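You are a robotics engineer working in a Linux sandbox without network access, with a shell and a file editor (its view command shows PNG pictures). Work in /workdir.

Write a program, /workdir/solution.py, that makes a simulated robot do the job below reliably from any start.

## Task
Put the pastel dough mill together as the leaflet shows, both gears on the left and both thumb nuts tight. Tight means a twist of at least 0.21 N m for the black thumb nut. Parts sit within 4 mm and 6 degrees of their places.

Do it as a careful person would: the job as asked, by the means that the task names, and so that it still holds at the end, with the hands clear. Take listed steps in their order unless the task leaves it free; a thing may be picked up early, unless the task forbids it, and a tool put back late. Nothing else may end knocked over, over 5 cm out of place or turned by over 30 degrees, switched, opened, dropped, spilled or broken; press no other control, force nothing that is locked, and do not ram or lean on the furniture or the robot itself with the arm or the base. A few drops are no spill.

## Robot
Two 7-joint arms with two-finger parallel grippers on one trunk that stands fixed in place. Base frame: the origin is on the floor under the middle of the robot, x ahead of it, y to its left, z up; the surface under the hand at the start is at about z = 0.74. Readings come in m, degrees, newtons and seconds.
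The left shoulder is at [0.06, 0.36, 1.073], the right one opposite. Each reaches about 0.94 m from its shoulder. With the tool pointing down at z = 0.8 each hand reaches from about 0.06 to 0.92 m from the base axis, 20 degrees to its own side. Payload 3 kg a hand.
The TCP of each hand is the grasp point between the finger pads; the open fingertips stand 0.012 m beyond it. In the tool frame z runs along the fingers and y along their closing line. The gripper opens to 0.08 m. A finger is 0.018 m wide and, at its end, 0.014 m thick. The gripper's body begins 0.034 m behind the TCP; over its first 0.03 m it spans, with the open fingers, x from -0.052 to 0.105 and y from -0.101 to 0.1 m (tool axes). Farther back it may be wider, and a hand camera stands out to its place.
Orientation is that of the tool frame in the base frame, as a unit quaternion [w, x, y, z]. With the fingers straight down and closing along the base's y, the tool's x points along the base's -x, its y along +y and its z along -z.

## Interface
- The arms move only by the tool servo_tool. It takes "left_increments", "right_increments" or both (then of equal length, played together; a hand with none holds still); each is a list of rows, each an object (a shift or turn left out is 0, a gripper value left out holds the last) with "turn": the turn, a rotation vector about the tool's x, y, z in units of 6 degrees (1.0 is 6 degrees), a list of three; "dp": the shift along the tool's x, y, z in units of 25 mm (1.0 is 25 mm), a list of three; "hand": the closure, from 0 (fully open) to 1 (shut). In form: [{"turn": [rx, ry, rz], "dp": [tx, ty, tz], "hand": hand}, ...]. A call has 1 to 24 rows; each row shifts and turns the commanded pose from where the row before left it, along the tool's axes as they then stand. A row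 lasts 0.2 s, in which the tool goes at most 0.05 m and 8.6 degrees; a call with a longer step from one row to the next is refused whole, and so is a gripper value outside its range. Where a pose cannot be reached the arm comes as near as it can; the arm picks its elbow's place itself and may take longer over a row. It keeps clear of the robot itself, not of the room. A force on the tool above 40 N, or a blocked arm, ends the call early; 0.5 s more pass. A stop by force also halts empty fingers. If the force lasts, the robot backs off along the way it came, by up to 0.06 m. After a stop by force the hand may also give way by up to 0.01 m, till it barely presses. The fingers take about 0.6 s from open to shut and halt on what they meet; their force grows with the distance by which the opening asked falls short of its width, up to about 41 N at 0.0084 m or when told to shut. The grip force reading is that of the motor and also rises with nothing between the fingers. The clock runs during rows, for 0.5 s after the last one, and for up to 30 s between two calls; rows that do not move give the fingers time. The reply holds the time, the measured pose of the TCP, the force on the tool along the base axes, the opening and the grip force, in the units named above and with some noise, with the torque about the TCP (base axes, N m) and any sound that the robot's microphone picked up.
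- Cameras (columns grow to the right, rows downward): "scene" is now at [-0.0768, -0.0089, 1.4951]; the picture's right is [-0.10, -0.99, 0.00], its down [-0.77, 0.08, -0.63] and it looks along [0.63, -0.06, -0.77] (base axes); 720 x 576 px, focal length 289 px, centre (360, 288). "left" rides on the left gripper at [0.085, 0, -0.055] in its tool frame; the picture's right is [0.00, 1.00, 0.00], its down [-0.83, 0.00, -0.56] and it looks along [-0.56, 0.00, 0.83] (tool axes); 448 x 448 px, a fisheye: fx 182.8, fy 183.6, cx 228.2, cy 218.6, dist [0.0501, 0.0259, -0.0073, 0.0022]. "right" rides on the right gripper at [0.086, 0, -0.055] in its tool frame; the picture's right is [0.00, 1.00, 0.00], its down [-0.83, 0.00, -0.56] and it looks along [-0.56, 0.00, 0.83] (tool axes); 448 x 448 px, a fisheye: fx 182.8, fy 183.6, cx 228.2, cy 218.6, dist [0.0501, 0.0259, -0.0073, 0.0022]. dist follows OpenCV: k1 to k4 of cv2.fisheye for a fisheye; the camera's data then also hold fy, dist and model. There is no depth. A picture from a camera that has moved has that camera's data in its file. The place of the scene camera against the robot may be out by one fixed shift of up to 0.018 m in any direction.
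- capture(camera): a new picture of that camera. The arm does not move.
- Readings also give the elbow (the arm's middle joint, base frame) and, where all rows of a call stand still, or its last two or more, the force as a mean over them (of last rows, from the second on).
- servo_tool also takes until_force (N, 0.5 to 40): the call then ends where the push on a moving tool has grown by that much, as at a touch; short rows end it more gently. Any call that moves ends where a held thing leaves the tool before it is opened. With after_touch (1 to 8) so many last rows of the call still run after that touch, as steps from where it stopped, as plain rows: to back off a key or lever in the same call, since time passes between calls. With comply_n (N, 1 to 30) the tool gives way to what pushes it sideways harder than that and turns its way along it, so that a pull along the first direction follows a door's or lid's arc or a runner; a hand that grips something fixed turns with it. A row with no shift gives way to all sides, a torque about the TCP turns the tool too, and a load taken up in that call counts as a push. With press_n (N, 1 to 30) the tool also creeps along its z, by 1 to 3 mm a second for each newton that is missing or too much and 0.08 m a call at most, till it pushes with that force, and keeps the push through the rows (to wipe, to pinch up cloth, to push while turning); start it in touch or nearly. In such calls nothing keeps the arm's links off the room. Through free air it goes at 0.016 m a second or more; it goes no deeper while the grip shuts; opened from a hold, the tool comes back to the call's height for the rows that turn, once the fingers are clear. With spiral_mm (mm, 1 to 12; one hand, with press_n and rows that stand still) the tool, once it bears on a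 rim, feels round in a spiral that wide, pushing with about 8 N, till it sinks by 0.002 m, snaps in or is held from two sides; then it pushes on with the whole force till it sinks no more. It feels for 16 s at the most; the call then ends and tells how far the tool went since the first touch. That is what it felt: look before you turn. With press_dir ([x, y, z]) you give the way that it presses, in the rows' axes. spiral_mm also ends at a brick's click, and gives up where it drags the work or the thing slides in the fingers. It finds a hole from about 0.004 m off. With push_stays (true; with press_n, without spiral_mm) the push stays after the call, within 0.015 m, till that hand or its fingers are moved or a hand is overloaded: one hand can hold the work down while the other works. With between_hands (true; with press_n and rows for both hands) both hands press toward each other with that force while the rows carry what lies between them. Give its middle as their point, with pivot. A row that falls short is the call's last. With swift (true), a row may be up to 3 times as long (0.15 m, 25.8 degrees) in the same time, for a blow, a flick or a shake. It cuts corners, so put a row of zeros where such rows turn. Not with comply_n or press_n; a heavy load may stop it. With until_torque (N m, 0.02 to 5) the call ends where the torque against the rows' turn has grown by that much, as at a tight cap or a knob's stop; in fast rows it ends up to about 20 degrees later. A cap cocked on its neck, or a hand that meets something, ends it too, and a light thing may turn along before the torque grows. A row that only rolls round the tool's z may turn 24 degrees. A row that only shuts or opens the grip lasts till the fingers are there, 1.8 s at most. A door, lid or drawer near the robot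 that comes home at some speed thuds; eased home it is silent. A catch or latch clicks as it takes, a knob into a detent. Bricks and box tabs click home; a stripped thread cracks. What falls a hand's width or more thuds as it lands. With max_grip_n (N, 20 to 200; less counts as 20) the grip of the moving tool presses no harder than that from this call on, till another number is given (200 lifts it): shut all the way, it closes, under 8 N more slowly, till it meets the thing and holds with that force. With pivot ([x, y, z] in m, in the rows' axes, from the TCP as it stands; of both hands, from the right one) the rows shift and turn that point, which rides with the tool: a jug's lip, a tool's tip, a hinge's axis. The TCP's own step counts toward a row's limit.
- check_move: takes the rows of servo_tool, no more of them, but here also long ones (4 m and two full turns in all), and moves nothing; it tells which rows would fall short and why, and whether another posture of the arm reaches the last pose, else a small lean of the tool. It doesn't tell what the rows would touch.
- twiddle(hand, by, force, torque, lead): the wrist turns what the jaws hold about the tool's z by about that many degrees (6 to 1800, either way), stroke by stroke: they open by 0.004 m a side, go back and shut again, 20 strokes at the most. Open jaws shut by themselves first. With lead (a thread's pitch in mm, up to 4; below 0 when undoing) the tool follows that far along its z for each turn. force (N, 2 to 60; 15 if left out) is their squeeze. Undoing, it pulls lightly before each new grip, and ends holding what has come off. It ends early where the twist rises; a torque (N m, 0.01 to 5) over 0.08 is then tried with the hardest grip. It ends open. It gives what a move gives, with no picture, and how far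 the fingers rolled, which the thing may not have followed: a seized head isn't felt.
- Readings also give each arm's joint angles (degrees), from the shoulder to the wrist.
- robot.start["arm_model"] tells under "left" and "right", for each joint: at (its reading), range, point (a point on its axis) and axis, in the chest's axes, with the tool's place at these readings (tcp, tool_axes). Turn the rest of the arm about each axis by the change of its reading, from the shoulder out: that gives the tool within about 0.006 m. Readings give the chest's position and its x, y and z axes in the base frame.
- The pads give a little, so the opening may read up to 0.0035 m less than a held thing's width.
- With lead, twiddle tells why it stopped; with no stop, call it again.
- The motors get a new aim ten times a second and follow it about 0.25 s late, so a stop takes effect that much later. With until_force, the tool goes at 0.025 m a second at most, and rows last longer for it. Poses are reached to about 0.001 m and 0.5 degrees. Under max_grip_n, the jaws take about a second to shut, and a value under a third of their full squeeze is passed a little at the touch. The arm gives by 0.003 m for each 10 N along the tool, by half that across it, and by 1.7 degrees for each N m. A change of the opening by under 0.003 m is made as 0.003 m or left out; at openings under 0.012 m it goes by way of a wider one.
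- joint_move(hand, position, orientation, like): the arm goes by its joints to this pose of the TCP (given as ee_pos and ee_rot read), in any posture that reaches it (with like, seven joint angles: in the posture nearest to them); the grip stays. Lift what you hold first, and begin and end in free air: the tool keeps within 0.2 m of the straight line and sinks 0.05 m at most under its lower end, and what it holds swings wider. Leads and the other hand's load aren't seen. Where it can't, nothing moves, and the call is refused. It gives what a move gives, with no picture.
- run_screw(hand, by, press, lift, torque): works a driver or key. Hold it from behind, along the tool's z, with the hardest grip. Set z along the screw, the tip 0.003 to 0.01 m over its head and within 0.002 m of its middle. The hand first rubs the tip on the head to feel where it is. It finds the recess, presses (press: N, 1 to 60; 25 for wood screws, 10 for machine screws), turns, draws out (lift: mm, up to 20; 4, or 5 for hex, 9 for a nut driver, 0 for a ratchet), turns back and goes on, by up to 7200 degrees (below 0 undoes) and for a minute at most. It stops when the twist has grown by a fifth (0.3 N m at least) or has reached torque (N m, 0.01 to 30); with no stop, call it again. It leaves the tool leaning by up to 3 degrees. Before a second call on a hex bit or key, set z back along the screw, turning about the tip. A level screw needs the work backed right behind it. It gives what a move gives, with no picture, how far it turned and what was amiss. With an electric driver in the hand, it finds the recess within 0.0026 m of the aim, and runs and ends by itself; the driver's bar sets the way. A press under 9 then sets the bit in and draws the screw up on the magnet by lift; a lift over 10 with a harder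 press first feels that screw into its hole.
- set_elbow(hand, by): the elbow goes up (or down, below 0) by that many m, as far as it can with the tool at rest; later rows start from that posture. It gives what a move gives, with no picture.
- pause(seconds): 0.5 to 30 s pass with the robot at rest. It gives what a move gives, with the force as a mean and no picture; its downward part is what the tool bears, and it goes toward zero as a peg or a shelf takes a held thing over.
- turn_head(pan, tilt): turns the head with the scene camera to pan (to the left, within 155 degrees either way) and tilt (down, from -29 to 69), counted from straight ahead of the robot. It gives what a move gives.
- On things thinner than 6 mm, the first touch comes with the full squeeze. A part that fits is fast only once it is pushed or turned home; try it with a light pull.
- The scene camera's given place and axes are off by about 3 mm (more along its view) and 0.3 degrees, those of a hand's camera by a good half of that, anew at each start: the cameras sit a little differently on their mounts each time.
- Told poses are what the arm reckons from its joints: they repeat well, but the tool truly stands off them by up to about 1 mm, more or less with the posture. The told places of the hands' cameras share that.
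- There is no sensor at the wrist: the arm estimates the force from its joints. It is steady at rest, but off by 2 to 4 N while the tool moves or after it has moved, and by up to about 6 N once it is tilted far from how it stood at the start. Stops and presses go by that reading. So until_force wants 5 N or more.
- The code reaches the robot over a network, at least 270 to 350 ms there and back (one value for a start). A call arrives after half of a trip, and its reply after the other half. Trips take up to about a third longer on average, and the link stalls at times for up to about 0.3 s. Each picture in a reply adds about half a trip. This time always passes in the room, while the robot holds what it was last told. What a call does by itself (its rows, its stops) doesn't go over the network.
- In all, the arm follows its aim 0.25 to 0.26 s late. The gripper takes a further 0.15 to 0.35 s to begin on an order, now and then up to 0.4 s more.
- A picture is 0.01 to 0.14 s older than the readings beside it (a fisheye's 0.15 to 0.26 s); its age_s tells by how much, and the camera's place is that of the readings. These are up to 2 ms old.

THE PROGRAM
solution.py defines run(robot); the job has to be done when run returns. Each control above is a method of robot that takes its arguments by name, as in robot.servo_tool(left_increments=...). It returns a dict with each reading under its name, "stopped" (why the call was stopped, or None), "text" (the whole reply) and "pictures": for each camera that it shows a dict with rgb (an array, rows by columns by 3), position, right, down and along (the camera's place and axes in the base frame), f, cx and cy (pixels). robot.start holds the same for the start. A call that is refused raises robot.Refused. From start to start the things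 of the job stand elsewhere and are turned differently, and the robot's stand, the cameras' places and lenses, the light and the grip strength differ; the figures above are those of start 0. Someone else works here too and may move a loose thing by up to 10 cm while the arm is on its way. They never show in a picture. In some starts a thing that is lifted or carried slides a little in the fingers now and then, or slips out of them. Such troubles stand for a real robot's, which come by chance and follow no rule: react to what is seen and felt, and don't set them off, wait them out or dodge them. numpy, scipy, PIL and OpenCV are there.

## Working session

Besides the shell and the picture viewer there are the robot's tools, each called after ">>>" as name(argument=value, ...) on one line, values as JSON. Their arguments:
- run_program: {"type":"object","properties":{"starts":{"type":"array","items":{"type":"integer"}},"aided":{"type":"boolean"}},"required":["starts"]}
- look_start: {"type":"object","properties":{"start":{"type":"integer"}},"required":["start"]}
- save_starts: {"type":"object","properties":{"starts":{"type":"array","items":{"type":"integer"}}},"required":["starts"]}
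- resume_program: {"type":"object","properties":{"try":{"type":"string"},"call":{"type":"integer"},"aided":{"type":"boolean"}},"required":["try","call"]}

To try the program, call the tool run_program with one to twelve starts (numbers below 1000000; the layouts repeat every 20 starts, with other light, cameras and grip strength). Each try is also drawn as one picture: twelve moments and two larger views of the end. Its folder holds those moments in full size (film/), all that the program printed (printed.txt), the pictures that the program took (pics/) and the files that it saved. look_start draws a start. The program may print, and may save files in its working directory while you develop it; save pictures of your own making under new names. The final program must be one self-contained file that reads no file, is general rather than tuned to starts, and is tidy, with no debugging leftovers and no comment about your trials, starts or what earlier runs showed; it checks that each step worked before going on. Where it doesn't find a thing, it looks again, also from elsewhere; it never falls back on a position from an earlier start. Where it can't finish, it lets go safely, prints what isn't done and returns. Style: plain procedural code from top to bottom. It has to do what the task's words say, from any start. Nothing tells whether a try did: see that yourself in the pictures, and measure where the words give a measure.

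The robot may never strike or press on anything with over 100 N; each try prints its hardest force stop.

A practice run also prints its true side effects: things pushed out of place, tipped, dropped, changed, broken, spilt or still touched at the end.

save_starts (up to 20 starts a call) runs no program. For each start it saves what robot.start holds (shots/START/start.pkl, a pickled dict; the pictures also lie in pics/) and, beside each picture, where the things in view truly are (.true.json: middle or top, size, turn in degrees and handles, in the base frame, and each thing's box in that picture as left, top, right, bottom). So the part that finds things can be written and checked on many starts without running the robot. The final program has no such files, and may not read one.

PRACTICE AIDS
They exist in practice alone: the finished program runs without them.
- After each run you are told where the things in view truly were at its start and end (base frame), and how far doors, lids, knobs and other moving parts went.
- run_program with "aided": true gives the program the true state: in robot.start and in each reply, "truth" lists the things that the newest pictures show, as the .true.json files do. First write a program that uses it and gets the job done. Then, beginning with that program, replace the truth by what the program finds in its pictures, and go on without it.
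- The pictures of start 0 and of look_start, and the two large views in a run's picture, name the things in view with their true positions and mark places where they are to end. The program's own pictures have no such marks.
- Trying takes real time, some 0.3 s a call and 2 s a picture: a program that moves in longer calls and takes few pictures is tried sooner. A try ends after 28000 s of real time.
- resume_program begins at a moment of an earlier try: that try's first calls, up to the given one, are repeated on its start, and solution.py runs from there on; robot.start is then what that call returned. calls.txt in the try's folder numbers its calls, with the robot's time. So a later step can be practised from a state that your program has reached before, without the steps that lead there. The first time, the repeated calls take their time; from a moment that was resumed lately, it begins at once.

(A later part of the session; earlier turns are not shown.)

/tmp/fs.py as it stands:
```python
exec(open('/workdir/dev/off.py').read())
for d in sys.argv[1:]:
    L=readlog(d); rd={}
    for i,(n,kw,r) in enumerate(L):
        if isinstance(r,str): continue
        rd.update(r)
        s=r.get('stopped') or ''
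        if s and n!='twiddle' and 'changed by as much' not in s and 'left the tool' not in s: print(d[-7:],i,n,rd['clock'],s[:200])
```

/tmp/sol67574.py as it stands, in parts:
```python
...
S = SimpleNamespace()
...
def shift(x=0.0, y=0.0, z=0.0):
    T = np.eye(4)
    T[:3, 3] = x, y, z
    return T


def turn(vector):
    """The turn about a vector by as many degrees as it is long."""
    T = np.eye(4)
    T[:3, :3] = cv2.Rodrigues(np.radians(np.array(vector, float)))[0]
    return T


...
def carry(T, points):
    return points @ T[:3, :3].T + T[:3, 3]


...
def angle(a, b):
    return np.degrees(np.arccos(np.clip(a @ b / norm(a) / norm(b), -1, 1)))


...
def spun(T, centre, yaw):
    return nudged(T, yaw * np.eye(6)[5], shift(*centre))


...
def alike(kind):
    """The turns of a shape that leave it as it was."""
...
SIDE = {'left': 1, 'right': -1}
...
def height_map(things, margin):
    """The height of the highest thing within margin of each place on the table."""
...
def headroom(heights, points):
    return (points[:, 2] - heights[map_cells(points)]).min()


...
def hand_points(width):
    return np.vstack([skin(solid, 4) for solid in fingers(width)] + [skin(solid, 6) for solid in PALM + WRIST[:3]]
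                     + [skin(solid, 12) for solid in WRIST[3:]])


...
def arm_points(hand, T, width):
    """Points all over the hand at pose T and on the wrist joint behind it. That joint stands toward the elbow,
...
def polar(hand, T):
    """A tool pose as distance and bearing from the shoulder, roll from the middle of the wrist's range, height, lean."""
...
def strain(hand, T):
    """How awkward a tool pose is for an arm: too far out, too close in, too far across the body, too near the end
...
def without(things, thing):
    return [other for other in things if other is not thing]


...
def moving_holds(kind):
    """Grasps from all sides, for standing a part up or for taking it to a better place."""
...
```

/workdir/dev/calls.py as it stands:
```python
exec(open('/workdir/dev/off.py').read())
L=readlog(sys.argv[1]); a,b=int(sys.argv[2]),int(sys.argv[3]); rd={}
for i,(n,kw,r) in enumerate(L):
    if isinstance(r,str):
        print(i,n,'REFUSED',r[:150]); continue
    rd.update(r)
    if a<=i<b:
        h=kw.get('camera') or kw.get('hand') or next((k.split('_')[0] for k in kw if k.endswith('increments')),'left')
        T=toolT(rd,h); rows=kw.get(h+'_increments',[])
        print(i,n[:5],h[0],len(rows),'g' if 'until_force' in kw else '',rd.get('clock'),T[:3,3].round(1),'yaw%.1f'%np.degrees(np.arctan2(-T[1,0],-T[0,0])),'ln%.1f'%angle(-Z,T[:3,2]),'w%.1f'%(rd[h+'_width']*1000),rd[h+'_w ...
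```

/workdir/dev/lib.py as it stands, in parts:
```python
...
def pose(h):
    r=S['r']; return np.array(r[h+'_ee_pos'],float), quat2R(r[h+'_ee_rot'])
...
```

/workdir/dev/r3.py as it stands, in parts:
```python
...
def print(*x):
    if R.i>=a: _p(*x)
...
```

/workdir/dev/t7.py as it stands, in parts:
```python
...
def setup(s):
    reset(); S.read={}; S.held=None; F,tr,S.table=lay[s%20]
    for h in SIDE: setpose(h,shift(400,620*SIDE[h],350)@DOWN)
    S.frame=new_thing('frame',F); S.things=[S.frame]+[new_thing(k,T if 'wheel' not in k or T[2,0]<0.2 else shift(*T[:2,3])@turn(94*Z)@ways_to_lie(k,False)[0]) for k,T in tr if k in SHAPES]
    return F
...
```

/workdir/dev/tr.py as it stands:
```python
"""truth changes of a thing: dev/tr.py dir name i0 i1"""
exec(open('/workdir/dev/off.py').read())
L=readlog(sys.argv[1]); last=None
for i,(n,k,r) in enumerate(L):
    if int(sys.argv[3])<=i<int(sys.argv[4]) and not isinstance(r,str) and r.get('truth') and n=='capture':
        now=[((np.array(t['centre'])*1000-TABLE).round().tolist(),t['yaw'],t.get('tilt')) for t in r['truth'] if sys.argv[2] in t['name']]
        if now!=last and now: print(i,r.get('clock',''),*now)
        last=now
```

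>>> run_program(starts=[63,65,67,66,77,70,71,78,64,72,74,80], aided=true)

```text
start 63: the program ran to its end; ended at 1407 s after 509 calls; force stops 0; side effects: none; picture: runs/017_start63/film.png
truly, at the start (base frame, m): flour pan middle [0.501, 0.368, 0.751], turned -82.0 degrees; bottom bearing middle [0.592, -0.118, 0.751], turned 179.0 degrees; bottom bearing middle [0.62, 0.282, 0.751], turned -67.0 degrees; hand wheel roller middle [0.609, -0.281, 0.777], turned 58.0 degrees; spacer block middle [0.33, 0.171, 0.761], turned -118.0 degrees; spacer block middle [0.511, 0.202, 0.761], turned 177.0 degrees; plain roller middle [0.453, -0.273, 0.78], turned -89.0 degrees; top bearing middle [0.652, -0.06, 0.761], turned 80.0 degrees; top bearing middle [0.437, 0.255, 0.761], turned 25.0 degrees; top plate middle [0.377, 0.039, 0.758], turned -81.0 degrees; black thumb nut middle [0.347, -0.161, 0.752], turned -141.0 degrees; black thumb nut middle [0.384, -0.284, 0.752], turned -55.0 degrees; roller rest middle [0.493, -0.279, 0.761], turned -89.0 degrees; leaflet middle [0.802, 0.208, 0.873], turned -91.0 degrees; wooden rest middle [0.377, 0.039, 0.747], turned -81.0 degrees
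truly, at the end (base frame, m): flour pan middle [0.508, -0.001, 0.759], turned -90.0 degrees; bottom bearing middle [0.508, -0.075, 0.791], turned -90.0 degrees; hand wheel roller middle [0.508, -0.017, 0.802], turned -90.0 degrees; spacer block middle [0.508, -0.075, 0.823], turned -90.0 degrees; spacer block middle [0.508, 0.075, 0.823], turned 90.0 degrees; plain roller middle [0.508, 0.007, 0.844], turned -90.0 degrees; top bearing middle [0.508, -0.075, 0.865], turned -90.0 degrees; top bearing middle [0.508, 0.074, 0.865], turned 90.0 degrees; top plate middle [0.508, 0.0, 0.872], turned -90.0 degrees; black thumb nut middle [0.486, 0.075, 0.888], turned 66.0 degrees; black thumb nut middle [0.53, -0.075, 0.888], turned 115.0 degrees
At 120 s, the flour pan has slid too far in the fingers.
At 294 s, the fingers did not get the bottom bearing as planned.
At 618 s, not everything lies where it was seen.
At 876 s, the top plate slipped out of the fingers.
The mill is together.
real 1435 cpu 83

start 65: the program ran to its end; ended at 1457 s after 531 calls; force stops 0; side effects: none; picture: runs/017_start65/film.png
truly, at the start (base frame, m): flour pan middle [0.499, 0.249, 0.751], turned 178.0 degrees; bottom bearing middle [0.399, 0.362, 0.751], turned 27.0 degrees; bottom bearing middle [0.525, 0.45, 0.751], turned 129.0 degrees; hand wheel roller middle [0.626, -0.038, 0.769], turned 41.0 degrees; spacer block middle [0.342, 0.372, 0.761], turned -20.0 degrees; spacer block middle [0.367, 0.184, 0.761], turned -80.0 degrees; plain roller middle [0.403, -0.244, 0.78], turned -83.0 degrees; top bearing middle [0.382, 0.236, 0.761], turned -131.0 degrees; top bearing middle [0.64, 0.285, 0.761], turned 27.0 degrees; top plate middle [0.367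, 0.035, 0.758], turned -91.0 degrees; black thumb nut middle [0.291, -0.085, 0.752], turned 3.0 degrees; black thumb nut middle [0.31, -0.162, 0.752], turned -60.0 degrees; roller rest middle [0.444, -0.246, 0.761], turned -83.0 degrees
truly, at the end (base frame, m): flour pan middle [0.508, 0.049, 0.759], turned 89.0 degrees; bottom bearing middle [0.508, -0.025, 0.791], turned 90.0 degrees; hand wheel roller middle [0.509, 0.034, 0.802], turned -90.0 degrees; spacer block middle [0.508, -0.025, 0.823], turned -90.0 degrees; spacer block middle [0.508, 0.125, 0.823], turned -90.0 degrees; plain roller middle [0.508, 0.058, 0.844], turned -90.0 degrees; top bearing middle [0.508, 0.125, 0.865], turned -89.0 degrees; top bearing middle [0.508, -0.025, 0.865], turned 89.0 degrees; top plate middle [0.507, 0.05, 0.872], turned -90.0 degrees; black thumb nut middle [0.486, 0.125, 0.888], turned 179.0 degrees; black thumb nut middle [0.53, -0.025, 0.888], turned -180.0 degrees
At 370 s, not everything lies where it was seen.
At 1005 s, the thumb nut slipped out of the fingers.
At 1050 s, the fingers did not get the thumb nut as planned.
At 1082 s, not everything lies where it was seen.
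At 1112 s, not everything lies where it was seen.
At 1141 s, not everything lies where it was seen.
At 1170 s, not everything lies where it was seen.
The mill is together.
real 1413 cpu 78

start 67: the program ran to its end; ended at 1881 s after 776 calls; force stops 0; side effects: none; picture: runs/017_start67/film.png
truly, at the start (base frame, m): flour pan middle [0.574, 0.37, 0.751], turned 100.0 degrees; bottom bearing middle [0.557, 0.214, 0.751], turned 99.0 degrees; bottom bearing middle [0.511, 0.265, 0.751], turned -175.0 degrees; hand wheel roller middle [0.646, -0.269, 0.78], turned -106.0 degrees; spacer block middle [0.485, 0.367, 0.761], turned 150.0 degrees; spacer block middle [0.626, 0.211, 0.761], turned -103.0 degrees; plain roller middle [0.576, -0.225, 0.78], turned -106.0 degrees; top bearing middle [0.365, 0.237, 0.761], turned 103.0 degrees; top bearing middle [0.422, 0.219, 0.761], turned -140.0 degrees; top plate middle [0.424, 0.086, 0.758], turned -85.0 degrees; black thumb nut middle [0.47, -0.094, 0.752], turned 169.0 degrees; black thumb nut middle [0.432, -0.211, 0.752], turned -148.0 degrees; roller rest middle [0.613, -0.242, 0.761], turned -106.0 degrees; leaflet middle [0.809, 0.326, 0.873], turned -90.0 degrees; wooden rest middle [0.424, 0.086, 0.747], turned -85.0 degrees
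truly, at the end (base frame, m): flour pan middle [0.558, 0.05, 0.759], turned 90.0 degrees; bottom bearing middle [0.558, -0.025, 0.791], turned 90.0 degrees; hand wheel roller middle [0.559, 0.033, 0.802], turned -90.0 degrees; spacer block middle [0.558, -0.025, 0.823], turned 90.0 degrees; spacer block middle [0.558, 0.125, 0.823], turned 89.0 degrees; plain roller middle [0.558, 0.056, 0.844], turned -90.0 degrees; top bearing middle [0.558, -0.025, 0.865], turned 91.0 degrees; top bearing middle [0.558, 0.125, 0.865], turned 91.0 degrees; top plate middle [0.558, 0.05, 0.872], turned -90.0 degrees; black thumb nut middle [0.536, 0.125, 0.888], turned -81.0 degrees; black thumb nut middle [0.58, -0.025, 0.888], turned -177.0 degrees
At 187 s, the bottom bearing slipped out of the fingers.
At 372 s, the bottom bearing slipped out of the fingers.
At 903 s, the top bearing does not go into its seat.
At 1064 s, the top bearing does not go into its seat.
At 1132 s, the top bearing has turned in the fingers.
At 1294 s, the top plate slipped out of the fingers.
At 1626 s, the thumb nut has turned in the fingers.
The mill is together.
real 1865 cpu 104

start 66: the program ran to its end; ended at 566 s after 237 calls; force stops 0; side effects: none; picture: runs/017_start66/film.png
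truly, at the start (base frame, m): flour pan middle [0.524, 0.367, 0.751], turned 61.0 degrees; bottom bearing middle [0.787, 0.058, 0.751], turned -36.0 degrees; bottom bearing middle [0.519, 0.27, 0.751], turned 133.0 degrees; hand wheel roller middle [0.682, -0.239, 0.78], turned -55.0 degrees; spacer block middle [0.605, 0.212, 0.761], turned 173.0 degrees; spacer block middle [0.448, 0.02, 0.761], turned -112.0 degrees; plain roller middle [0.602, -0.265, 0.78], turned -55.0 degrees; top bearing middle [0.649, 0.378, 0.761], turned -170.0 degrees; top bearing middle [0.637, 0.281, 0.761], turned -68.0 degrees; top plate middle [0.525, 0.05, 0.758], turned -90.0 degrees; black thumb nut middle [0.487, -0.193, 0.752], turned -178.0 degrees; black thumb nut middle [0.471, -0.299, 0.752], turned -115.0 degrees; roller rest middle [0.639, -0.248, 0.761], turned -55.0 degrees; leaflet middle [0.91, 0.318, 0.873], turned -86.0 degrees; wooden rest middle [0.525, 0.05, 0.747], turned -90.0 degrees
truly, at the end (base frame, m): flour pan middle [0.658, 0.049, 0.759], turned -90.0 degrees; bottom bearing middle [0.831, 0.011, 0.751], turned -38.0 degrees; bottom bearing middle [0.658, 0.125, 0.791], turned 90.0 degrees; hand wheel roller middle [0.58, -0.494, 0.769], turned -90.0 degrees; spacer block middle [0.501, 0.36, 0.761], turned 180.0 degrees; spacer block middle [0.448, 0.02, 0.761], turned -112.0 degrees; plain roller middle [0.602, -0.265, 0.78], turned -55.0 degrees; top bearing middle [0.649, 0.378, 0.761], turned -170.0 degrees; top bearing middle [0.637, 0.281, 0.761], turned -68.0 degrees; top plate middle [0.58, 0.519, 0.744], turned -59.0 degrees; black thumb nut middle [0.487, -0.193, 0.752], turned -178.0 degrees; black thumb nut middle [0.471, -0.299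, 0.752], turned -115.0 degrees
At 241 s, the fingers did not get the bottom bearing as planned.
At 396 s, no bottom bearing can be got hold of.
At 416 s, no bottom bearing can be got hold of.
At 431 s, no bottom bearing can be got hold of.
At 446 s, no bottom bearing can be got hold of.
At 462 s, no bottom bearing can be got hold of.
At 477 s, no bottom bearing can be got hold of.
At 493 s, no bottom bearing can be got hold of.
At 508 s, no bottom bearing can be got hold of.
At 524 s, no bottom bearing can be got hold of.
At 539 s, no bottom bearing can be got hold of.
At 555 s, no bottom bearing can be got hold of.
Not done: bottom bearing, hand wheel roller, spacer block, spacer block, plain roller, top bearing, top bearing, top plate, thumb nut, thumb nut
real 633 cpu 77

start 77: the program ran to its end; ended at 1316 s after 469 calls; force stops 0; side effects: none; picture: runs/017_start77/film.png
truly, at the start (base frame, m): flour pan middle [0.75, 0.292, 0.751], turned -98.0 degrees; bottom bearing middle [0.609, 0.272, 0.751], turned 45.0 degrees; bottom bearing middle [0.426, 0.401, 0.751], turned -132.0 degrees; hand wheel roller middle [0.845, -0.111, 0.769], turned -44.0 degrees; spacer block middle [0.495, 0.327, 0.761], turned 85.0 degrees; spacer block middle [0.6, 0.456, 0.761], turned -77.0 degrees; plain roller middle [0.538, -0.13, 0.78], turned -90.0 degrees; top bearing middle [0.439, 0.25, 0.761], turned 110.0 degrees; top bearing middle [0.56, 0.33, 0.761], turned -30.0 degrees; top plate middle [0.454, 0.1, 0.758], turned -93.0 degrees; black thumb nut middle [0.456, -0.09, 0.752], turned -114.0 degrees; black thumb nut middle [0.456, -0.265, 0.752], turned -69.0 degrees; roller rest middle [0.578, -0.136, 0.761], turned -90.0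 degrees; wooden rest middle [0.454, 0.1, 0.747], turned -93.0 degrees
truly, at the end (base frame, m): flour pan middle [0.608, 0.101, 0.759], turned -90.0 degrees; bottom bearing middle [0.608, 0.024, 0.791], turned -90.0 degrees; hand wheel roller middle [0.608, 0.083, 0.802], turned -90.0 degrees; spacer block middle [0.608, 0.175, 0.823], turned 90.0 degrees; spacer block middle [0.608, 0.025, 0.823], turned -90.0 degrees; plain roller middle [0.608, 0.107, 0.844], turned -90.0 degrees; top bearing middle [0.608, 0.025, 0.865], turned 90.0 degrees; top bearing middle [0.608, 0.175, 0.865], turned -89.0 degrees; top plate middle [0.609, 0.1, 0.872], turned -90.0 degrees; black thumb nut middle [0.586, 0.175, 0.888], turned -154.0 degrees; black thumb nut middle [0.63, 0.025, 0.888], turned 142.0 degrees
At 128 s, the fingers did not get the flour pan as planned.
At 176 s, the flour pan slipped out of the fingers.
At 284 s, the bottom bearing slipped out of the fingers.
The mill is together.
real 1322 cpu 91

start 70: the program ran to its end; ended at 1256 s after 448 calls; force stops 0; side effects: none; picture: runs/017_start70/film.png
truly, at the start (base frame, m): flour pan middle [0.5, 0.148, 0.751], turned 112.0 degrees; bottom bearing middle [0.28, 0.181, 0.751], turned -126.0 degrees; bottom bearing middle [0.391, 0.24, 0.751], turned -124.0 degrees; hand wheel roller middle [0.619, -0.144, 0.769], turned 77.0 degrees; spacer block middle [0.598, 0.098, 0.761], turned -1.0 degrees; spacer block middle [0.353, 0.393, 0.761], turned 162.0 degrees; plain roller middle [0.398, -0.308, 0.78], turned -90.0 degrees; top bearing middle [0.387, 0.185, 0.761], turned -177.0 degrees; top bearing middle [0.341, 0.05, 0.761], turned 120.0 degrees; top plate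 middle [0.322, -0.084, 0.758], turned -78.0 degrees; black thumb nut middle [0.266, -0.261, 0.752], turned -26.0 degrees; black thumb nut middle [0.364, -0.438, 0.752], turned 84.0 degrees; leaflet middle [0.751, 0.267, 0.873], turned -84.0 degrees; roller rest middle [0.438, -0.315, 0.761], turned -90.0 degrees
truly, at the end (base frame, m): flour pan middle [0.458, -0.05, 0.759], turned 90.0 degrees; bottom bearing middle [0.458, -0.125, 0.791], turned -89.0 degrees; bottom bearing middle [0.458, 0.025, 0.791], turned 90.0 degrees; hand wheel roller middle [0.458, -0.067, 0.802], turned -90.0 degrees; spacer block middle [0.458, -0.125, 0.823], turned -90.0 degrees; spacer block middle [0.458, 0.025, 0.823], turned 90.0 degrees; plain roller middle [0.458, -0.043, 0.844], turned -90.0 degrees; top bearing middle [0.458, -0.125, 0.865], turned -91.0 degrees; top bearing middle [0.458, 0.025, 0.865], turned 90.0 degrees; top plate middle [0.459, -0.05, 0.872], turned -90.0 degrees; black thumb nut middle [0.436, 0.025, 0.888], turned 151.0 degrees; black thumb nut middle [0.48, -0.125, 0.888], turned 157.0 degrees
The mill is together.
real 1337 cpu 71

start 71: the program ran to its end; ended at 1430 s after 522 calls; force stops 0; side effects: none; picture: runs/017_start71/film.png
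truly, at the start (base frame, m): flour pan middle [0.656, 0.33, 0.751], turned -144.0 degrees; bottom bearing middle [0.454, 0.088, 0.751], turned -116.0 degrees; bottom bearing middle [0.61, 0.184, 0.751], turned 80.0 degrees; hand wheel roller middle [0.778, -0.106, 0.769], turned -173.0 degrees; spacer block middle [0.711, 0.231, 0.761], turned 167.0 degrees; spacer block middle [0.456, 0.276, 0.761], turned -81.0 degrees; plain roller middle [0.577, -0.29, 0.78], turned -97.0 degrees; top bearing middle [0.481, 0.354, 0.761], turned -59.0 degrees; top bearing middle [0.528, 0.176, 0.761], turned 155.0 degrees; top plate middle [0.482, -0.071, 0.758], turned -92.0 degrees; black thumb nut middle [0.463, -0.23, 0.752], turned 90.0 degrees; black thumb nut middle [0.471, -0.381, 0.752], turned 27.0 degrees; roller rest middle [0.616, -0.301, 0.761], turned -97.0 degrees
truly, at the end (base frame, m): flour pan middle [0.608, 0.0, 0.759], turned 90.0 degrees; bottom bearing middle [0.608, -0.075, 0.791], turned 90.0 degrees; hand wheel roller middle [0.608, -0.017, 0.802], turned -90.0 degrees; spacer block middle [0.608, 0.075, 0.823], turned -90.0 degrees; spacer block middle [0.608, -0.075, 0.823], turned -90.0 degrees; plain roller middle [0.608, 0.006, 0.844], turned -90.0 degrees; top bearing middle [0.608, -0.075, 0.865], turned 90.0 degrees; top bearing middle [0.608, 0.075, 0.865], turned 90.0 degrees; top plate middle [0.608, 0.001, 0.872], turned 90.0 degrees; black thumb nut middle [0.586, 0.075, 0.888], turned 70.0 degrees; black thumb nut middle [0.63, -0.075, 0.888], turned -58.0 degrees
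At 118 s, the fingers did not get the flour pan as planned.
The mill is together.
real 1487 cpu 78

start 78: the program ran to its end; ended at 1291 s after 475 calls; force stops 0; side effects: none; picture: runs/017_start78/film.png
truly, at the start (base frame, m): flour pan middle [0.582, 0.177, 0.751], turned -120.0 degrees; bottom bearing middle [0.603, -0.11, 0.751], turned 123.0 degrees; bottom bearing middle [0.565, 0.002, 0.751], turned -71.0 degrees; hand wheel roller middle [0.676, -0.247, 0.769], turned -9.0 degrees; spacer block middle [0.474, 0.26, 0.761], turned 88.0 degrees; spacer block middle [0.345, 0.106, 0.761], turned 132.0 degrees; plain roller middle [0.401, -0.261, 0.78], turned -87.0 degrees; top bearing middle [0.342, 0.253, 0.761], turned 175.0 degrees; top bearing middle [0.409, 0.265, 0.761], turned -9.0 degrees; top plate middle [0.286, -0.035, 0.758], turned -110.0 degrees; black thumb nut middle [0.323, -0.254, 0.752], turned 86.0 degrees; black thumb nut middle [0.318, -0.381, 0.752], turned -91.0 degrees; roller rest middle [0.441, -0.265, 0.761], turned -87.0 degrees; leaflet middle [0.761, 0.239, 0.873], turned -93.0 degrees
truly, at the end (base frame, m): flour pan middle [0.459, -0.051, 0.759], turned 90.0 degrees; bottom bearing middle [0.458, -0.125, 0.791], turned 90.0 degrees; hand wheel roller middle [0.458, -0.066, 0.802], turned -90.0 degrees; spacer block middle [0.458, -0.125, 0.823], turned 90.0 degrees; spacer block middle [0.458, 0.025, 0.823], turned -90.0 degrees; plain roller middle [0.458, -0.043, 0.844], turned -90.0 degrees; top bearing middle [0.458, -0.125, 0.865], turned 90.0 degrees; top bearing middle [0.458, 0.025, 0.865], turned -91.0 degrees; top plate middle [0.458, -0.05, 0.872], turned -90.0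 degrees; black thumb nut middle [0.436, 0.025, 0.888], turned 28.0 degrees; black thumb nut middle [0.48, -0.125, 0.888], turned 68.0 degrees
At 177 s, the bottom bearing slipped out of the fingers.
The mill is together.
real 1334 cpu 69

start 64: the program ran to its end; ended at 1179 s after 432 calls; force stops 0; side effects: none; picture: runs/017_start64/film.png
truly, at the start (base frame, m): flour pan middle [0.511, 0.312, 0.751], turned -130.0 degrees; bottom bearing middle [0.629, 0.053, 0.751], turned -97.0 degrees; bottom bearing middle [0.408, 0.21, 0.751], turned -28.0 degrees; hand wheel roller middle [0.677, -0.085, 0.769], turned 25.0 degrees; spacer block middle [0.285, -0.051, 0.761], turned 20.0 degrees; spacer block middle [0.627, 0.407, 0.761], turned -89.0 degrees; plain roller middle [0.431, -0.277, 0.78], turned -88.0 degrees; top bearing middle [0.344, 0.215, 0.761], turned 79.0 degrees; top bearing middle [0.337, 0.281, 0.761], turned 119.0 degrees; top plate middle [0.374, 0.045, 0.758], turned -108.0 degrees; black thumb nut middle [0.398, -0.144, 0.752], turned -172.0 degrees; black thumb nut middle [0.308, -0.134, 0.752], turned -136.0 degrees; roller rest middle [0.471, -0.282, 0.761], turned -88.0 degrees
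truly, at the end (base frame, m): flour pan middle [0.509, -0.001, 0.759], turned 90.0 degrees; bottom bearing middle [0.508, -0.075, 0.791], turned -90.0 degrees; hand wheel roller middle [0.508, -0.017, 0.802], turned -90.0 degrees; spacer block middle [0.508, 0.075, 0.823], turned -90.0 degrees; spacer block middle [0.508, -0.075, 0.823], turned -90.0 degrees; plain roller middle [0.508, 0.007, 0.844], turned -90.0 degrees; top bearing middle [0.508, 0.075, 0.865], turned -89.0 degrees; top bearing middle [0.508, -0.076, 0.865], turned -90.0 degrees; top plate middle [0.508, 0.001, 0.872], turned -90.0 degrees; black thumb nut middle [0.486, 0.075, 0.888], turned 20.0 degrees; black thumb nut middle [0.53, -0.075, 0.888], turned 72.0 degrees
At 284 s, the hand wheel roller slipped out of the fingers.
The mill is together.
real 1220 cpu 58

start 72: the program ran to its end; ended at 1288 s after 471 calls; force stops 0; side effects: none; picture: runs/017_start72/film.png
truly, at the start (base frame, m): flour pan middle [0.46, 0.236, 0.751], turned 28.0 degrees; bottom bearing middle [0.484, 0.141, 0.751], turned -35.0 degrees; bottom bearing middle [0.338, 0.105, 0.751], turned -53.0 degrees; hand wheel roller middle [0.677, -0.348, 0.769], turned 66.0 degrees; spacer block middle [0.252, 0.102, 0.761], turned -43.0 degrees; spacer block middle [0.327, 0.245, 0.761], turned 24.0 degrees; plain roller middle [0.389, -0.315, 0.78], turned -91.0 degrees; top bearing middle [0.582, 0.122, 0.761], turned 91.0 degrees; top bearing middle [0.3, 0.312, 0.761], turned -81.0 degrees; top plate middle [0.287, -0.075, 0.758], turned -108.0 degrees; black thumb nut middle [0.272, -0.323, 0.752], turned 102.0 degrees; black thumb nut middle [0.317, -0.236, 0.752], turned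 13.0 degrees; roller rest middle [0.429, -0.322, 0.761], turned -91.0 degrees; leaflet middle [0.766, 0.14, 0.873], turned -86.0 degrees; wooden rest middle [0.287, -0.075, 0.747], turned -108.0 degrees
truly, at the end (base frame, m): flour pan middle [0.459, -0.051, 0.759], turned -90.0 degrees; hand wheel roller middle [0.459, -0.068, 0.802], turned -90.0 degrees; spacer block middle [0.458, 0.025, 0.823], turned -90.0 degrees; spacer block middle [0.458, -0.125, 0.823], turned 90.0 degrees; plain roller middle [0.458, -0.042, 0.844], turned -90.0 degrees; top bearing middle [0.458, 0.025, 0.865], turned 89.0 degrees; top bearing middle [0.458, -0.125, 0.865], turned -90.0 degrees; top plate middle [0.458, -0.049, 0.872], turned -90.0 degrees; black thumb nut middle [0.48, -0.125, 0.888], turned 30.0 degrees; black thumb nut middle [0.436, 0.025, 0.888], turned -159.0 degrees; roller rest middle [0.429, -0.322, 0.761], turned -91.0 degrees
At 418 s, not everything lies where it was seen.
At 458 s, the spacer block slipped out of the fingers.
At 1037 s, the thumb nut has turned in the fingers.
At 1044 s, the thumb nut slipped out of the fingers.
The mill is together.
real 1325 cpu 64

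start 74: the program ran to its end; ended at 1175 s after 410 calls; force stops 0; side effects: none; picture: runs/017_start74/film.png
truly, at the start (base frame, m): flour pan middle [0.61, -0.112, 0.751], turned -175.0 degrees; bottom bearing middle [0.391, 0.323, 0.751], turned -105.0 degrees; bottom bearing middle [0.404, 0.215, 0.751], turned -77.0 degrees; hand wheel roller middle [0.597, -0.298, 0.769], turned -106.0 degrees; spacer block middle [0.485, 0.25, 0.761], turned 8.0 degrees; spacer block middle [0.382, 0.104, 0.761], turned -87.0 degrees; plain roller middle [0.388, -0.278, 0.78], turned -78.0 degrees; top bearing middle [0.457, 0.3, 0.761], turned 75.0 degrees; top bearing middle [0.563, 0.317, 0.761], turned 136.0 degrees; top plate middle [0.301, -0.029, 0.758], turned -76.0 degrees; black thumb nut middle [0.296, -0.268, 0.752], turned -163.0 degrees; black thumb nut middle [0.266, -0.344, 0.752], turned -151.0 degrees; roller rest middle [0.429, -0.276, 0.761], turned -78.0 degrees; leaflet middle [0.712, 0.261, 0.873], turned -89.0 degrees
truly, at the end (base frame, m): flour pan middle [0.458, -0.049, 0.759], turned 90.0 degrees; hand wheel roller middle [0.458, -0.067, 0.802], turned -90.0 degrees; spacer block middle [0.458, -0.126, 0.823], turned 90.0 degrees; spacer block middle [0.458, 0.025, 0.823], turned 90.0 degrees; plain roller middle [0.458, -0.043, 0.844], turned -90.0 degrees; top bearing middle [0.458, 0.025, 0.865], turned -90.0 degrees; top bearing middle [0.458, -0.126, 0.865], turned 91.0 degrees; top plate middle [0.458, -0.05, 0.872], turned -90.0 degrees; black thumb nut middle [0.436, 0.025, 0.888], turned 32.0 degrees; black thumb nut middle [0.48, -0.125, 0.888], turned 31.0 degrees
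The mill is together.
real 1254 cpu 55

start 80: the program ran to its end; ended at 1278 s after 434 calls; force stops 0; side effects: none; picture: runs/017_start80/film.png
truly, at the start (base frame, m): flour pan middle [0.372, 0.304, 0.751], turned -85.0 degrees; bottom bearing middle [0.49, 0.195, 0.751], turned 35.0 degrees; bottom bearing middle [0.546, 0.167, 0.751], turned 28.0 degrees; hand wheel roller middle [0.667, -0.099, 0.769], turned 97.0 degrees; spacer block middle [0.401, 0.182, 0.761], turned -156.0 degrees; spacer block middle [0.521, 0.374, 0.761], turned -116.0 degrees; plain roller middle [0.471, -0.295, 0.78], turned -78.0 degrees; top bearing middle [0.632, 0.18, 0.761], turned -107.0 degrees; top bearing middle [0.599, 0.286, 0.761], turned 8.0 degrees; top plate middle [0.429, -0.052, 0.758], turned -91.0 degrees; black thumb nut middle [0.391, -0.191, 0.752], turned -162.0 degrees; black thumb nut middle [0.369, -0.409, 0.752], turned -163.0 degrees; roller rest middle [0.511, -0.293, 0.761], turned -78.0 degrees; leaflet middle [0.797, 0.285, 0.873], turned -94.0 degrees; wooden rest middle [0.429, -0.052, 0.747], turned -91.0 degrees
truly, at the end (base frame, m): flour pan middle [0.558, -0.05, 0.759], turned -90.0 degrees; bottom bearing middle [0.558, -0.125, 0.791], turned 90.0 degrees; hand wheel roller middle [0.558, -0.066, 0.802], turned -90.0 degrees; spacer block middle [0.558, 0.025, 0.823], turned -90.0 degrees; spacer block middle [0.558, -0.126, 0.823], turned -90.0 degrees; plain roller middle [0.559, -0.044, 0.844], turned -90.0 degrees; top bearing middle [0.558, 0.025, 0.865], turned -90.0 degrees; top bearing middle [0.558, -0.125, 0.865], turned -90.0 degrees; top plate middle [0.557, -0.05, 0.872], turned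 -90.0 degrees; black thumb nut middle [0.536, 0.025, 0.888], turned 90.0 degrees; black thumb nut middle [0.58, -0.125, 0.888], turned 99.0 degrees
At 792 s, the fingers did not get the thumb nut as planned.
The mill is together.
real 1282 cpu 59
```

```bash
cd /workdir; python3 /tmp/fs.py runs/017_*; echo 66; python3 dev/r3.py runs/017_start66 200 420; python3 dev/calls.py runs/017_start66 100 125 | grep check; echo 67; python3 dev/r3.py runs/017_start67 740 1200 | cut -c1-150; python3 dev/tr.py runs/017_start67 "top bearing" 290 520
```

```text
66
91 plan bottom bearing left cost 7.7 lean 16 grasp [ 3.  0. 22.] move [787.5  58.2   0.1] yaw -125.8 up [-0.  0.  1.]
96   match spacer block 0.55 [604.4 212.3   0.3] yaw 81.4 up [ 0. -0.  1.]
102 lose bottom bearing [787.4  57.9   0.5] yaw -125.1 up [-0.  0.  1.]
At 241 s, the fingers did not get the bottom bearing as planned.
112 plan hand wheel roller right cost 0.3 lean 0 grasp [0. 0. 0.] move [ 672.5 -225.5   39.5] yaw -55.5 up [-0. -0.  1.]
130 plan spacer block left cost 0.3 lean 0 grasp [ 0.  0. 21.] move [604.6 212.5   0.1] yaw 82.5 up [ 0. -0.  1.]
147 plan top plate left cost 1.2 lean 8 grasp [0. 0. 4.] move [525.   49.9  14.2] yaw -90.1 up [-0. -0.  1.]
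164 lose bottom bearing [831.5  11.2  -0.1] yaw -127.8 up [-0.  0.  1.]
At 396 s, no bottom bearing can be got hold of.
171 lose bottom bearing [831.1  10.9  -0.1] yaw -128.2 up [0. 0. 1.]
At 416 s, no bottom bearing can be got hold of.
end
112 check r 5  271.2 [ 399.2 -619.6  352. ] yaw-0.2 ln0.2 w80.0 [0.2, -0.5, 0.1]  every row is in reach
124 check r 3  293.3 [ 672.5 -225.6   39.6] yaw-55.1 ln0.8 w39.3 [1.1, 1.7, 1.1]  every row is in reach
67
339 plan top bearing right cost 0.3 lean 0 grasp [ 0.  0. 38.] direct [422.1 219.3   0.4] yaw 129.9 up [0. 0. 1.]
359   stop right miss [ 0.1 -0.   6. ] [0.1, 0.3, 1.6] at [ -0.3  74.9 167. ]
364   stop right miss [0.3 0.  5.7] [-0.2, 0.2, 2.0] at [  0.   74.9 167. ]
369   stop right miss [-0.  -0.4  5.9] [-0.4, -0.3, 0.7] at [  0.8  74.4 167.1]
374   stop right miss [0.2 0.7 5.7] [0.7, 0.4, 2.1] at [ -1.3  75.6 166.7]
379   stop right miss [1.3 1.  5.3] [0.2, 0.2, 1.2] at [  1.   77.  166.3]
381 slide top bearing [ 0.  -0.2  0.2 -0.   0.  -1.4]
384   stop right miss [-0.  -0.2  6.3] [0.6, -0.4, -0.3] at [ -0.4  74.1 167.5]
389   stop right miss [0.5 0.8 6.4] [0.3, 1.6, 1.8] at [  2.5  76.  167.5]
394   stop right miss [-0.1  0.4  6. ] [-0.8, 0.2, 1.3] at [ -2.8  75.6 167.2]
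399   stop right miss [0.2 0.7 5.1] [-0.3, -0.5, 1.7] at [  1.2  77.1 166.5]
404   stop right miss [-0.   0.9  6. ] [-0.9, 0.7, 1.4] at [ -1.6  74.7 167.2]
409   stop right miss [0.6 0.2 6.1] [-0.2, 0.9, 1.1] at [  1.4  74.2 167.3]
415   stop right miss [ 0.9 -0.  17.8] [2.2, -0.5, -1.2] at [ -0.7  76.4 165. ]
421   stop right miss [ 1.7  1.1 14.5] [0.6, 0.9, -0.6] at [  4.8  76.3 161.6]
423 slide top bearing [-0.   0.1  5.  -0.   0.   0.9]
426   stop right miss [ 1.4 -0.2 10.7] [-0.5, 0.2, 0.9] at [ -2.8  75.  176.9]
At 903 s, the top bearing does not go into its seat.
437 plan top bearing left cost 0.3 lean 0 grasp [ 0.  0. 38.] direct [440. 260.   0.] yaw 150.0 up [0. 0. 1.]
457   stop left miss [0.  0.9 6.3] [-0.8, -1.0, 3.5] at [ -0.2  75.9 167.1]
459 slide top bearing [-0.   0.3  0.1 -0.  -0.   0.7]
462   stop left miss [0.1 0.1 6.1] [1.5, -2.0, 1.8] at [  0.   75.4 167.1]
467   stop left miss [0.7 0.2 6. ] [0.3, -1.1, 1.3] at [  2.   75.5 167.1]
472   stop left miss [-0.  -0.2  6. ] [1.0, -1.4, 4.1] at [ -1.1  75.2 167.1]
477   stop left miss [ 0.8 -0.7  6.2] [-0.3, -0.4, 3.4] at [  0.7  75.6 167.1]
482   stop left miss [ 0.1 -0.2  6. ] [-0.5, 1.4, 3.8] at [  0.  74. 167.]
487   stop left miss [ 0.1 -0.1  6. ] [-1.0, -0.8, 4.1] at [  2.4  75.1 167.1]
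492   stop left miss [ 0.2 -0.3  6.2] [0.2, 0.8, 3.6] at [ -2.4  74.9 167.2]
497   stop left miss [0.  0.4 6.4] [-0.6, 0.3, 2.9] at [  1.   76.9 167.2]
502   stop left miss [ 0.8 -0.6  5.7] [-0.1, -0.3, 4.6] at [ -0.7  73.6 166.6]
507   stop left miss [ 0. -0.  6.] [-0.8, 0.3, 3.4] at [  0.9  74.1 167. ]
512   stop left miss [0.5 0.7 6.4] [0.7, 0.0, 1.7] at [ -0.8  77.3 167.5]
517   stop left miss [-0.2 -0.6  6.1] [0.8, -1.5, 3.3] at [  3.6  74.9 167.3]
522   stop left miss [ 0.3 -0.2  5.9] [-0.1, -1.2, 3.7] at [ -3.1  75.3 167.2]
At 1064 s, the top bearing does not go into its seat.
530 plan top bearing left cost 0.0 lean 0 grasp [ 0.  0. 38.] direct [560. 320.   0.] yaw 90.0 up [0. 0. 1.]
543 slide top bearing [ 0.  -0.1 -1.8  0.   0.   0. ]
549   stop left miss [0.2 0.5 7.5] [-0.8, 0.7, 4.3] at [  0.8  75.4 166.7]
554   stop left miss [-0.1  0.2  7.5] [0.6, -0.4, 3.0] at [  0.3  75.3 166.8]
559   stop left miss [0.1 0.  6.2] [-1.3, 1.0, 2.2] at [  1.7  75.1 165.6]
At 1132 s, the top bearing has turned in the fingers.
565   stop left miss [0.6 0.3 3.4] [1.3, 1.3, 2.8] at [  3.  270.4  38.9]
568 plan top bearing left cost 0.0 lean 0 grasp [ 0.  0. 38.] direct [560. 320.   0.] yaw 90.0 up [0. 0. 1.]
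589   stop left miss [-0.2 -0.1  3.8] [1.7, 1.7, 4.0] at [  0.1  74.6 143.1]
end
292  ([365.0, 237.0, 21.0], 103.0, 0) ([422.0, 219.0, 21.0], -140.0, 0)
350  ([365.0, 237.0, 21.0], 103.0, 0) ([422.0, 219.0, 22.0], -140.0, 0)
353  ([365.0, 237.0, 21.0], 103.0, 0) ([558.0, 125.0, 194.0], 82.0, 0)
356  ([365.0, 237.0, 21.0], 103.0, 0) ([557.0, 125.0, 160.0], 82.0, 0)
361  ([365.0, 237.0, 21.0], 103.0, 0) ([558.0, 125.0, 159.0], 82.0, 0)
366  ([365.0, 237.0, 21.0], 103.0, 0) ([557.0, 125.0, 159.0], 82.0, 0)
371  ([365.0, 237.0, 21.0], 103.0, 0) ([559.0, 124.0, 159.0], 82.0, 0)
376  ([365.0, 237.0, 21.0], 103.0, 0) ([557.0, 125.0, 160.0], 83.0, 1)
381  ([365.0, 237.0, 21.0], 103.0, 0) ([557.0, 126.0, 160.0], 82.0, 2)
386  ([365.0, 237.0, 21.0], 103.0, 0) ([557.0, 124.0, 160.0], 81.0, 2)
391  ([365.0, 237.0, 21.0], 103.0, 0) ([560.0, 125.0, 159.0], 81.0, 1)
396  ([365.0, 237.0, 21.0], 103.0, 0) ([555.0, 125.0, 160.0], 81.0, 2)
401  ([365.0, 237.0, 21.0], 103.0, 0) ([559.0, 127.0, 159.0], 81.0, 2)
406  ([365.0, 237.0, 21.0], 103.0, 0) ([556.0, 124.0, 159.0], 81.0, 1)
411  ([365.0, 237.0, 21.0], 103.0, 0) ([558.0, 124.0, 159.0], 81.0, 1)
417  ([365.0, 237.0, 21.0], 103.0, 0) ([555.0, 126.0, 162.0], 83.0, 8)
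423  ([365.0, 237.0, 21.0], 103.0, 0) ([558.0, 126.0, 162.0], 84.0, 17)
439  ([365.0, 237.0, 21.0], 103.0, 0) ([450.0, 255.0, 21.0], -130.0, 0)
448  ([365.0, 237.0, 21.0], 103.0, 0) ([450.0, 256.0, 22.0], -130.0, 1)
451  ([365.0, 237.0, 21.0], 103.0, 0) ([557.0, 125.0, 193.0], 98.0, 0)
454  ([365.0, 237.0, 21.0], 103.0, 0) ([559.0, 124.0, 159.0], 98.0, 0)
459  ([365.0, 237.0, 21.0], 103.0, 0) ([558.0, 126.0, 159.0], 98.0, 0)
464  ([365.0, 237.0, 21.0], 103.0, 0) ([558.0, 125.0, 159.0], 98.0, 0)
469  ([365.0, 237.0, 21.0], 103.0, 0) ([560.0, 125.0, 159.0], 98.0, 0)
474  ([365.0, 237.0, 21.0], 103.0, 0) ([557.0, 125.0, 160.0], 99.0, 0)
479  ([365.0, 237.0, 21.0], 103.0, 0) ([559.0, 126.0, 159.0], 99.0, 0)
484  ([365.0, 237.0, 21.0], 103.0, 0) ([558.0, 124.0, 159.0], 99.0, 0)
489  ([365.0, 237.0, 21.0], 103.0, 0) ([561.0, 125.0, 160.0], 98.0, 0)
494  ([365.0, 237.0, 21.0], 103.0, 0) ([556.0, 125.0, 159.0], 99.0, 0)
499  ([365.0, 237.0, 21.0], 103.0, 0) ([559.0, 127.0, 159.0], 99.0, 0)
504  ([365.0, 237.0, 21.0], 103.0, 0) ([557.0, 124.0, 159.0], 98.0, 1)
509  ([365.0, 237.0, 21.0], 103.0, 0) ([559.0, 124.0, 159.0], 99.0, 1)
514  ([365.0, 237.0, 21.0], 103.0, 0) ([557.0, 127.0, 159.0], 99.0, 1)
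519  ([365.0, 237.0, 21.0], 103.0, 0) ([562.0, 125.0, 159.0], 98.0, 1)
```

```bash
cd /workdir; echo 65; python3 dev/r3.py runs/017_start65 980 1260 | cut -c1-150; python3 dev/tr.py runs/017_start65 "nut" 350 480; echo 63; python3 dev/r3.py runs/017_start63 840 930 | cut -c1-150;  echo 72; python3 dev/r3.py runs/017_start72 1000 1100 | cut -c1-150
```

```text
65
At 1005 s, the thumb nut slipped out of the fingers.
404 plan thumb nut left cost 13.8 lean 28 grasp [-5.  0.  9.] move [ 316.9 -174.    24.9] yaw -95.2 up [ 0. -0. -1.]
409   match thumb nut 0.51 [ 316.6 -175.3   24.9] yaw 159.8 up [-0. -0. -1.]
415 lose thumb nut [ 316.6 -175.3   24.9] yaw 159.8 up [-0. -0. -1.]
At 1050 s, the fingers did not get the thumb nut as planned.
424 plan thumb nut left cost 21.6 lean 20 grasp [4. 0. 8.] move [ 317.9 -174.1   24.7] yaw 159.8 up [-0. -0. -1.]
429   match thumb nut 0.49 [ 322.  -173.2   24.5] yaw 24.8 up [ 0.  0. -1.]
429 lose thumb nut [ 317.9 -174.1   24.7] yaw 24.8 up [-0.  0. -1.]
At 1082 s, not everything lies where it was seen.
437 plan thumb nut left cost 13.8 lean 28 grasp [-5.  0.  9.] move [ 317.7 -174.1   24.8] yaw -141.5 up [-0. -0. -1.]
442   match thumb nut 0.44 [ 321.4 -173.1   24.9] yaw 158.6 up [-0.  0. -1.]
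442 lose thumb nut [ 317.7 -174.1   24.8] yaw 158.5 up [-0.  0. -1.]
At 1112 s, not everything lies where it was seen.
450 plan thumb nut left cost 21.6 lean 20 grasp [4. 0. 8.] move [ 317.6 -174.3   24.6] yaw 158.5 up [-0.  0. -1.]
455   match thumb nut 0.47 [ 323.  -172.6   24.5] yaw 23.5 up [ 0.  0. -1.]
455 lose thumb nut [ 317.6 -174.3   24.6] yaw 23.5 up [ 0.  0. -1.]
At 1141 s, not everything lies where it was seen.
463 plan thumb nut left cost 21.6 lean 20 grasp [-4.  0.  8.] move [ 317.8 -174.    24.6] yaw -101.2 up [ 0. -0. -1.]
468   match thumb nut 0.47 [ 322.7 -172.5   24.7] yaw -146.1 up [ 0. -0. -1.]
468 lose thumb nut [ 317.8 -174.    24.6] yaw -146.2 up [-0. -0. -1.]
At 1170 s, not everything lies where it was seen.
476 plan thumb nut left cost 4.5 lean 17 grasp [ 3.  0. 21.] move [ 312.3 -163.    10.7] yaw 28.9 up [0.01 0.96 0.29]
494 plan thumb nut left cost 0.1 lean 0 grasp [ 0.  0. 23.] direct [340. -80.   0.] yaw -90.0 up [0. 0. 1.]
507 slide thumb nut [-0.   0.1  2.3 -0.  -0.   0. ]
end
351  ([291.0, -85.0, 12.0], 3.0, 0) ([310.0, -162.0, 12.0], -60.0, 0)
357  ([291.0, -85.0, 13.0], 3.0, 0) ([310.0, -162.0, 12.0], -60.0, 0)
360  ([487.0, 125.0, 186.0], -175.0, 0) ([310.0, -162.0, 12.0], -60.0, 0)
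363  ([486.0, 125.0, 165.0], -174.0, 0) ([310.0, -162.0, 12.0], -60.0, 0)
370  ([486.0, 125.0, 152.0], 148.0, 0) ([310.0, -162.0, 12.0], -60.0, 0)
373  ([486.0, 125.0, 149.0], -29.0, 0) ([310.0, -162.0, 12.0], -60.0, 0)
376  ([486.0, 125.0, 148.0], 179.0, 0) ([310.0, -162.0, 12.0], -60.0, 0)
394  ([486.0, 125.0, 148.0], 179.0, 0) ([310.0, -162.0, 13.0], -60.0, 0)
399  ([486.0, 125.0, 148.0], 179.0, 0) ([317.0, -173.0, 14.0], -27.0, 69)
415  ([486.0, 125.0, 148.0], 179.0, 0) ([317.0, -174.0, 14.0], -27.0, 68)
419  ([486.0, 125.0, 148.0], 179.0, 0) ([317.0, -174.0, 14.0], -26.0, 69)
63
380 plan top plate right cost 4.7 lean 8 grasp [62.  0. 15.] move [377.5  39.7  14.7] yaw 99.6 up [0. 0. 1.]
At 876 s, the top plate slipped out of the fingers.
404 plan top plate left cost 1.9 lean 0 grasp [ 0.  0. 14.] direct [418.7 254.3  -0.7] yaw 177.6 up [ 0. -0.  1.]
end
72
407 plan thumb nut left cost 3.8 lean 0 grasp [ 0.  0. 23.] direct [ 272.2 -322.9    0.7] yaw 145.6 up [0. 0. 1.]
At 1037 s, the thumb nut has turned in the fingers.
At 1044 s, the thumb nut slipped out of the fingers.
432 plan thumb nut left cost 0.0 lean 0 grasp [ 0.  0. 23.] direct [533.9 109.4   0.7] yaw 131.0 up [ 0. -0.  1.]
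446 slide thumb nut [-0.   0.   1.5  0.  -0.  -0. ]
end
```

```bash
cd /workdir; cat > /tmp/t66.py <<'EOF'
__name__='x'
exec(open('/workdir/dev/t7.py').read())
F=setup(6); p=[t for t in S.things if t.kind=='bottom bearing' and t.pose[0,3]>700][0]; p.pose=shift(831.3,11,0)@turn(-128*Z)
H=height_map(without(S.things,p),3); rows=[]
JP=joint_points
for skew in (0,12,-12,24,-24):
  for c,g,w in moving_holds(p.kind):
    for A in alike(p.kind):
        T=spun(p.pose@A@g,p.pose[:3,3],skew)
        if T[2,2]>-0.55 or abs(T[2,1])>0.5: continue
        for h in SIDE:
            st=strain(h,T)
            if st<14:
                hr=[]
                for play in (0,30):
                    joint_points=lambda x: JP(play); hr.append(headroom(H,arm_points(h,T,w+16)[-len(JP(play)):]))
                rows.append((round(hr[0]),round(hr[1]),round(st,1),h,skew,round(angle(-Z,T[:3,2])),polar(h,T@shift(z=-207))[:3].round().tolist(),round(headroom(H,carry(T,hand_points(w+16)))),round(c,1),round(T[2,3])))
rows=[r for r in rows if r[7]>1]
for lim in (5,7,10,14):
    print(lim); 
    for r in sorted([r for r in rows if r[2]<lim],key=lambda r:-r[0]-r[1])[:5]: print('  ',*r)
EOF
python3 /tmp/t66.py; python3 dev/r3.py runs/017_start67 725 765 343 346 350 353 356 441 444 448 451 | tail -3;  python3 dev/calls.py runs/017_start67 339 357
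```

```text
5
   8 0 3.9 right 12 32 [769.0, 20.0, -1.0] 5 1.4 20
   8 0 3.9 right 12 32 [769.0, 20.0, -1.0] 5 1.4 20
   5 -2 4.0 right 12 32 [770.0, 20.0, -1.0] 3 1.0 18
   5 -2 4.0 right 12 32 [770.0, 20.0, -1.0] 3 1.0 18
   -2 -9 4.8 right 0 24 [777.0, 23.0, -16.0] 6 1.4 21
7
   39 16 5.9 right 24 32 [787.0, 19.0, 12.0] 5 1.4 20
   39 16 5.9 right 24 32 [787.0, 19.0, 12.0] 5 1.4 20
   37 14 6.0 right 24 32 [788.0, 19.0, 12.0] 3 1.0 18
   37 14 6.0 right 24 32 [788.0, 19.0, 12.0] 3 1.0 18
   13 5 6.0 right 12 24 [788.0, 22.0, -3.0] 6 1.4 21
10
   66 -2 9.3 left -24 16 [812.0, -28.0, -79.0] 5 1.0 19
   66 -2 9.3 left -24 16 [812.0, -28.0, 101.0] 5 1.0 19
   66 -2 9.3 left -24 16 [812.0, -28.0, -79.0] 5 1.0 19
   66 -2 9.3 left -24 16 [812.0, -28.0, 101.0] 5 1.0 19
   57 1 9.2 left -24 16 [811.0, -28.0, -79.0] 8 1.4 22
14
   156 36 12.9 left -12 8 [834.0, -26.0, -69.0] 9 1.4 22
   156 36 12.9 left -12 8 [834.0, -26.0, 111.0] 9 1.4 22
   156 36 12.9 left -12 8 [834.0, -26.0, -69.0] 9 1.4 22
   156 36 12.9 left -12 8 [834.0, -26.0, 111.0] 9 1.4 22
   153 33 13.0 left -12 8 [834.0, -26.0, -69.0] 6 1.0 19
326 slide plain roller [-0.   0.  -0.2  0.  -0.   0.1]
339 plan top bearing right cost 0.3 lean 0 grasp [ 0.  0. 38.] direct [422.1 219.3   0.4] yaw 129.9 up [0. 0. 1.]
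end
339 check r 8  763.1 [558.8  50.7 170.1] yaw-25.5 ln0.1 w47.2 [-0.5, 2.0, 0.8]  every row is in reach
340 servo r 13  768.5 [421.4 219.3  98.3] yaw39.9 ln0.4 w47.2 [0.2, -0.9, 0.6]  
341 captu r 0  768.5 [421.4 219.3  98.3] yaw39.9 ln0.4 w47.2 [0.2, -0.9, 0.6]  
342 servo r 1  770.6 [421.4 219.3  98.3] yaw39.9 ln0.4 w34.2 [0.3, -0.9, 0.7]  
343 servo r 16  774.8 [422.5 219.2 117.9] yaw129.9 ln0.3 w34.2 [-1.7, -0.2, 0.7]  
344 captu r 0  774.8 [422.5 219.2 117.9] yaw129.9 ln0.3 w34.2 [-1.7, -0.2, 0.7]  
345 servo r 6 g 778.5 [421.7 219.2  88.3] yaw129.9 ln0.3 w34.2 [-0.7, 0.5, 1.1]  
346 servo r 8 g 780.9 [420.9 219.4  49.8] yaw130.5 ln0.1 w34.2 [0.9, -0.1, 1.7]  
347 servo r 2 g 782.2 [422.4 219.6  41.5] yaw130.3 ln0.2 w34.2 [0.2, -0.1, 1.7]  
348 servo r 2 g 783.5 [421.5 218.6  37.9] yaw130.3 ln0.1 w34.2 [0.9, 0.1, 1.3]  
349 servo r 1  785.0 [421.9 218.9  38.4] yaw130.3 ln0.2 w12.8 [0.5, 0.3, 1.1]  
350 captu r 0  785.0 [421.9 218.9  38.4] yaw130.3 ln0.2 w12.8 [0.5, 0.3, 1.1]  
351 servo r 24  791.4 [554.4 127.6 211.6] yaw2.9 ln0.4 w13.2 [-1.3, 0.4, -0.5]  
352 servo r 4  793.1 [557.6 125.  211.4] yaw-0.0 ln0.4 w13.2 [0.3, 0.4, -0.9]  
353 captu r 0  793.1 [557.6 125.  211.4] yaw-0.0 ln0.4 w13.2 [0.3, 0.4, -0.9]  
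354 servo r 1 g 794.9 [557.7 125.1 211.5] yaw0.0 ln0.6 w13.2 [0.1, 0.2, -0.9]  
355 servo r 7 g 797.2 [557.4 125.1 177.1] yaw0.0 ln0.3 w13.2 [-0.9, 0.0, 0.2]  
356 captu r 0  797.2 [557.4 125.1 177.1] yaw0.0 ln0.3 w13.2 [-0.9, 0.0, 0.2]  
```

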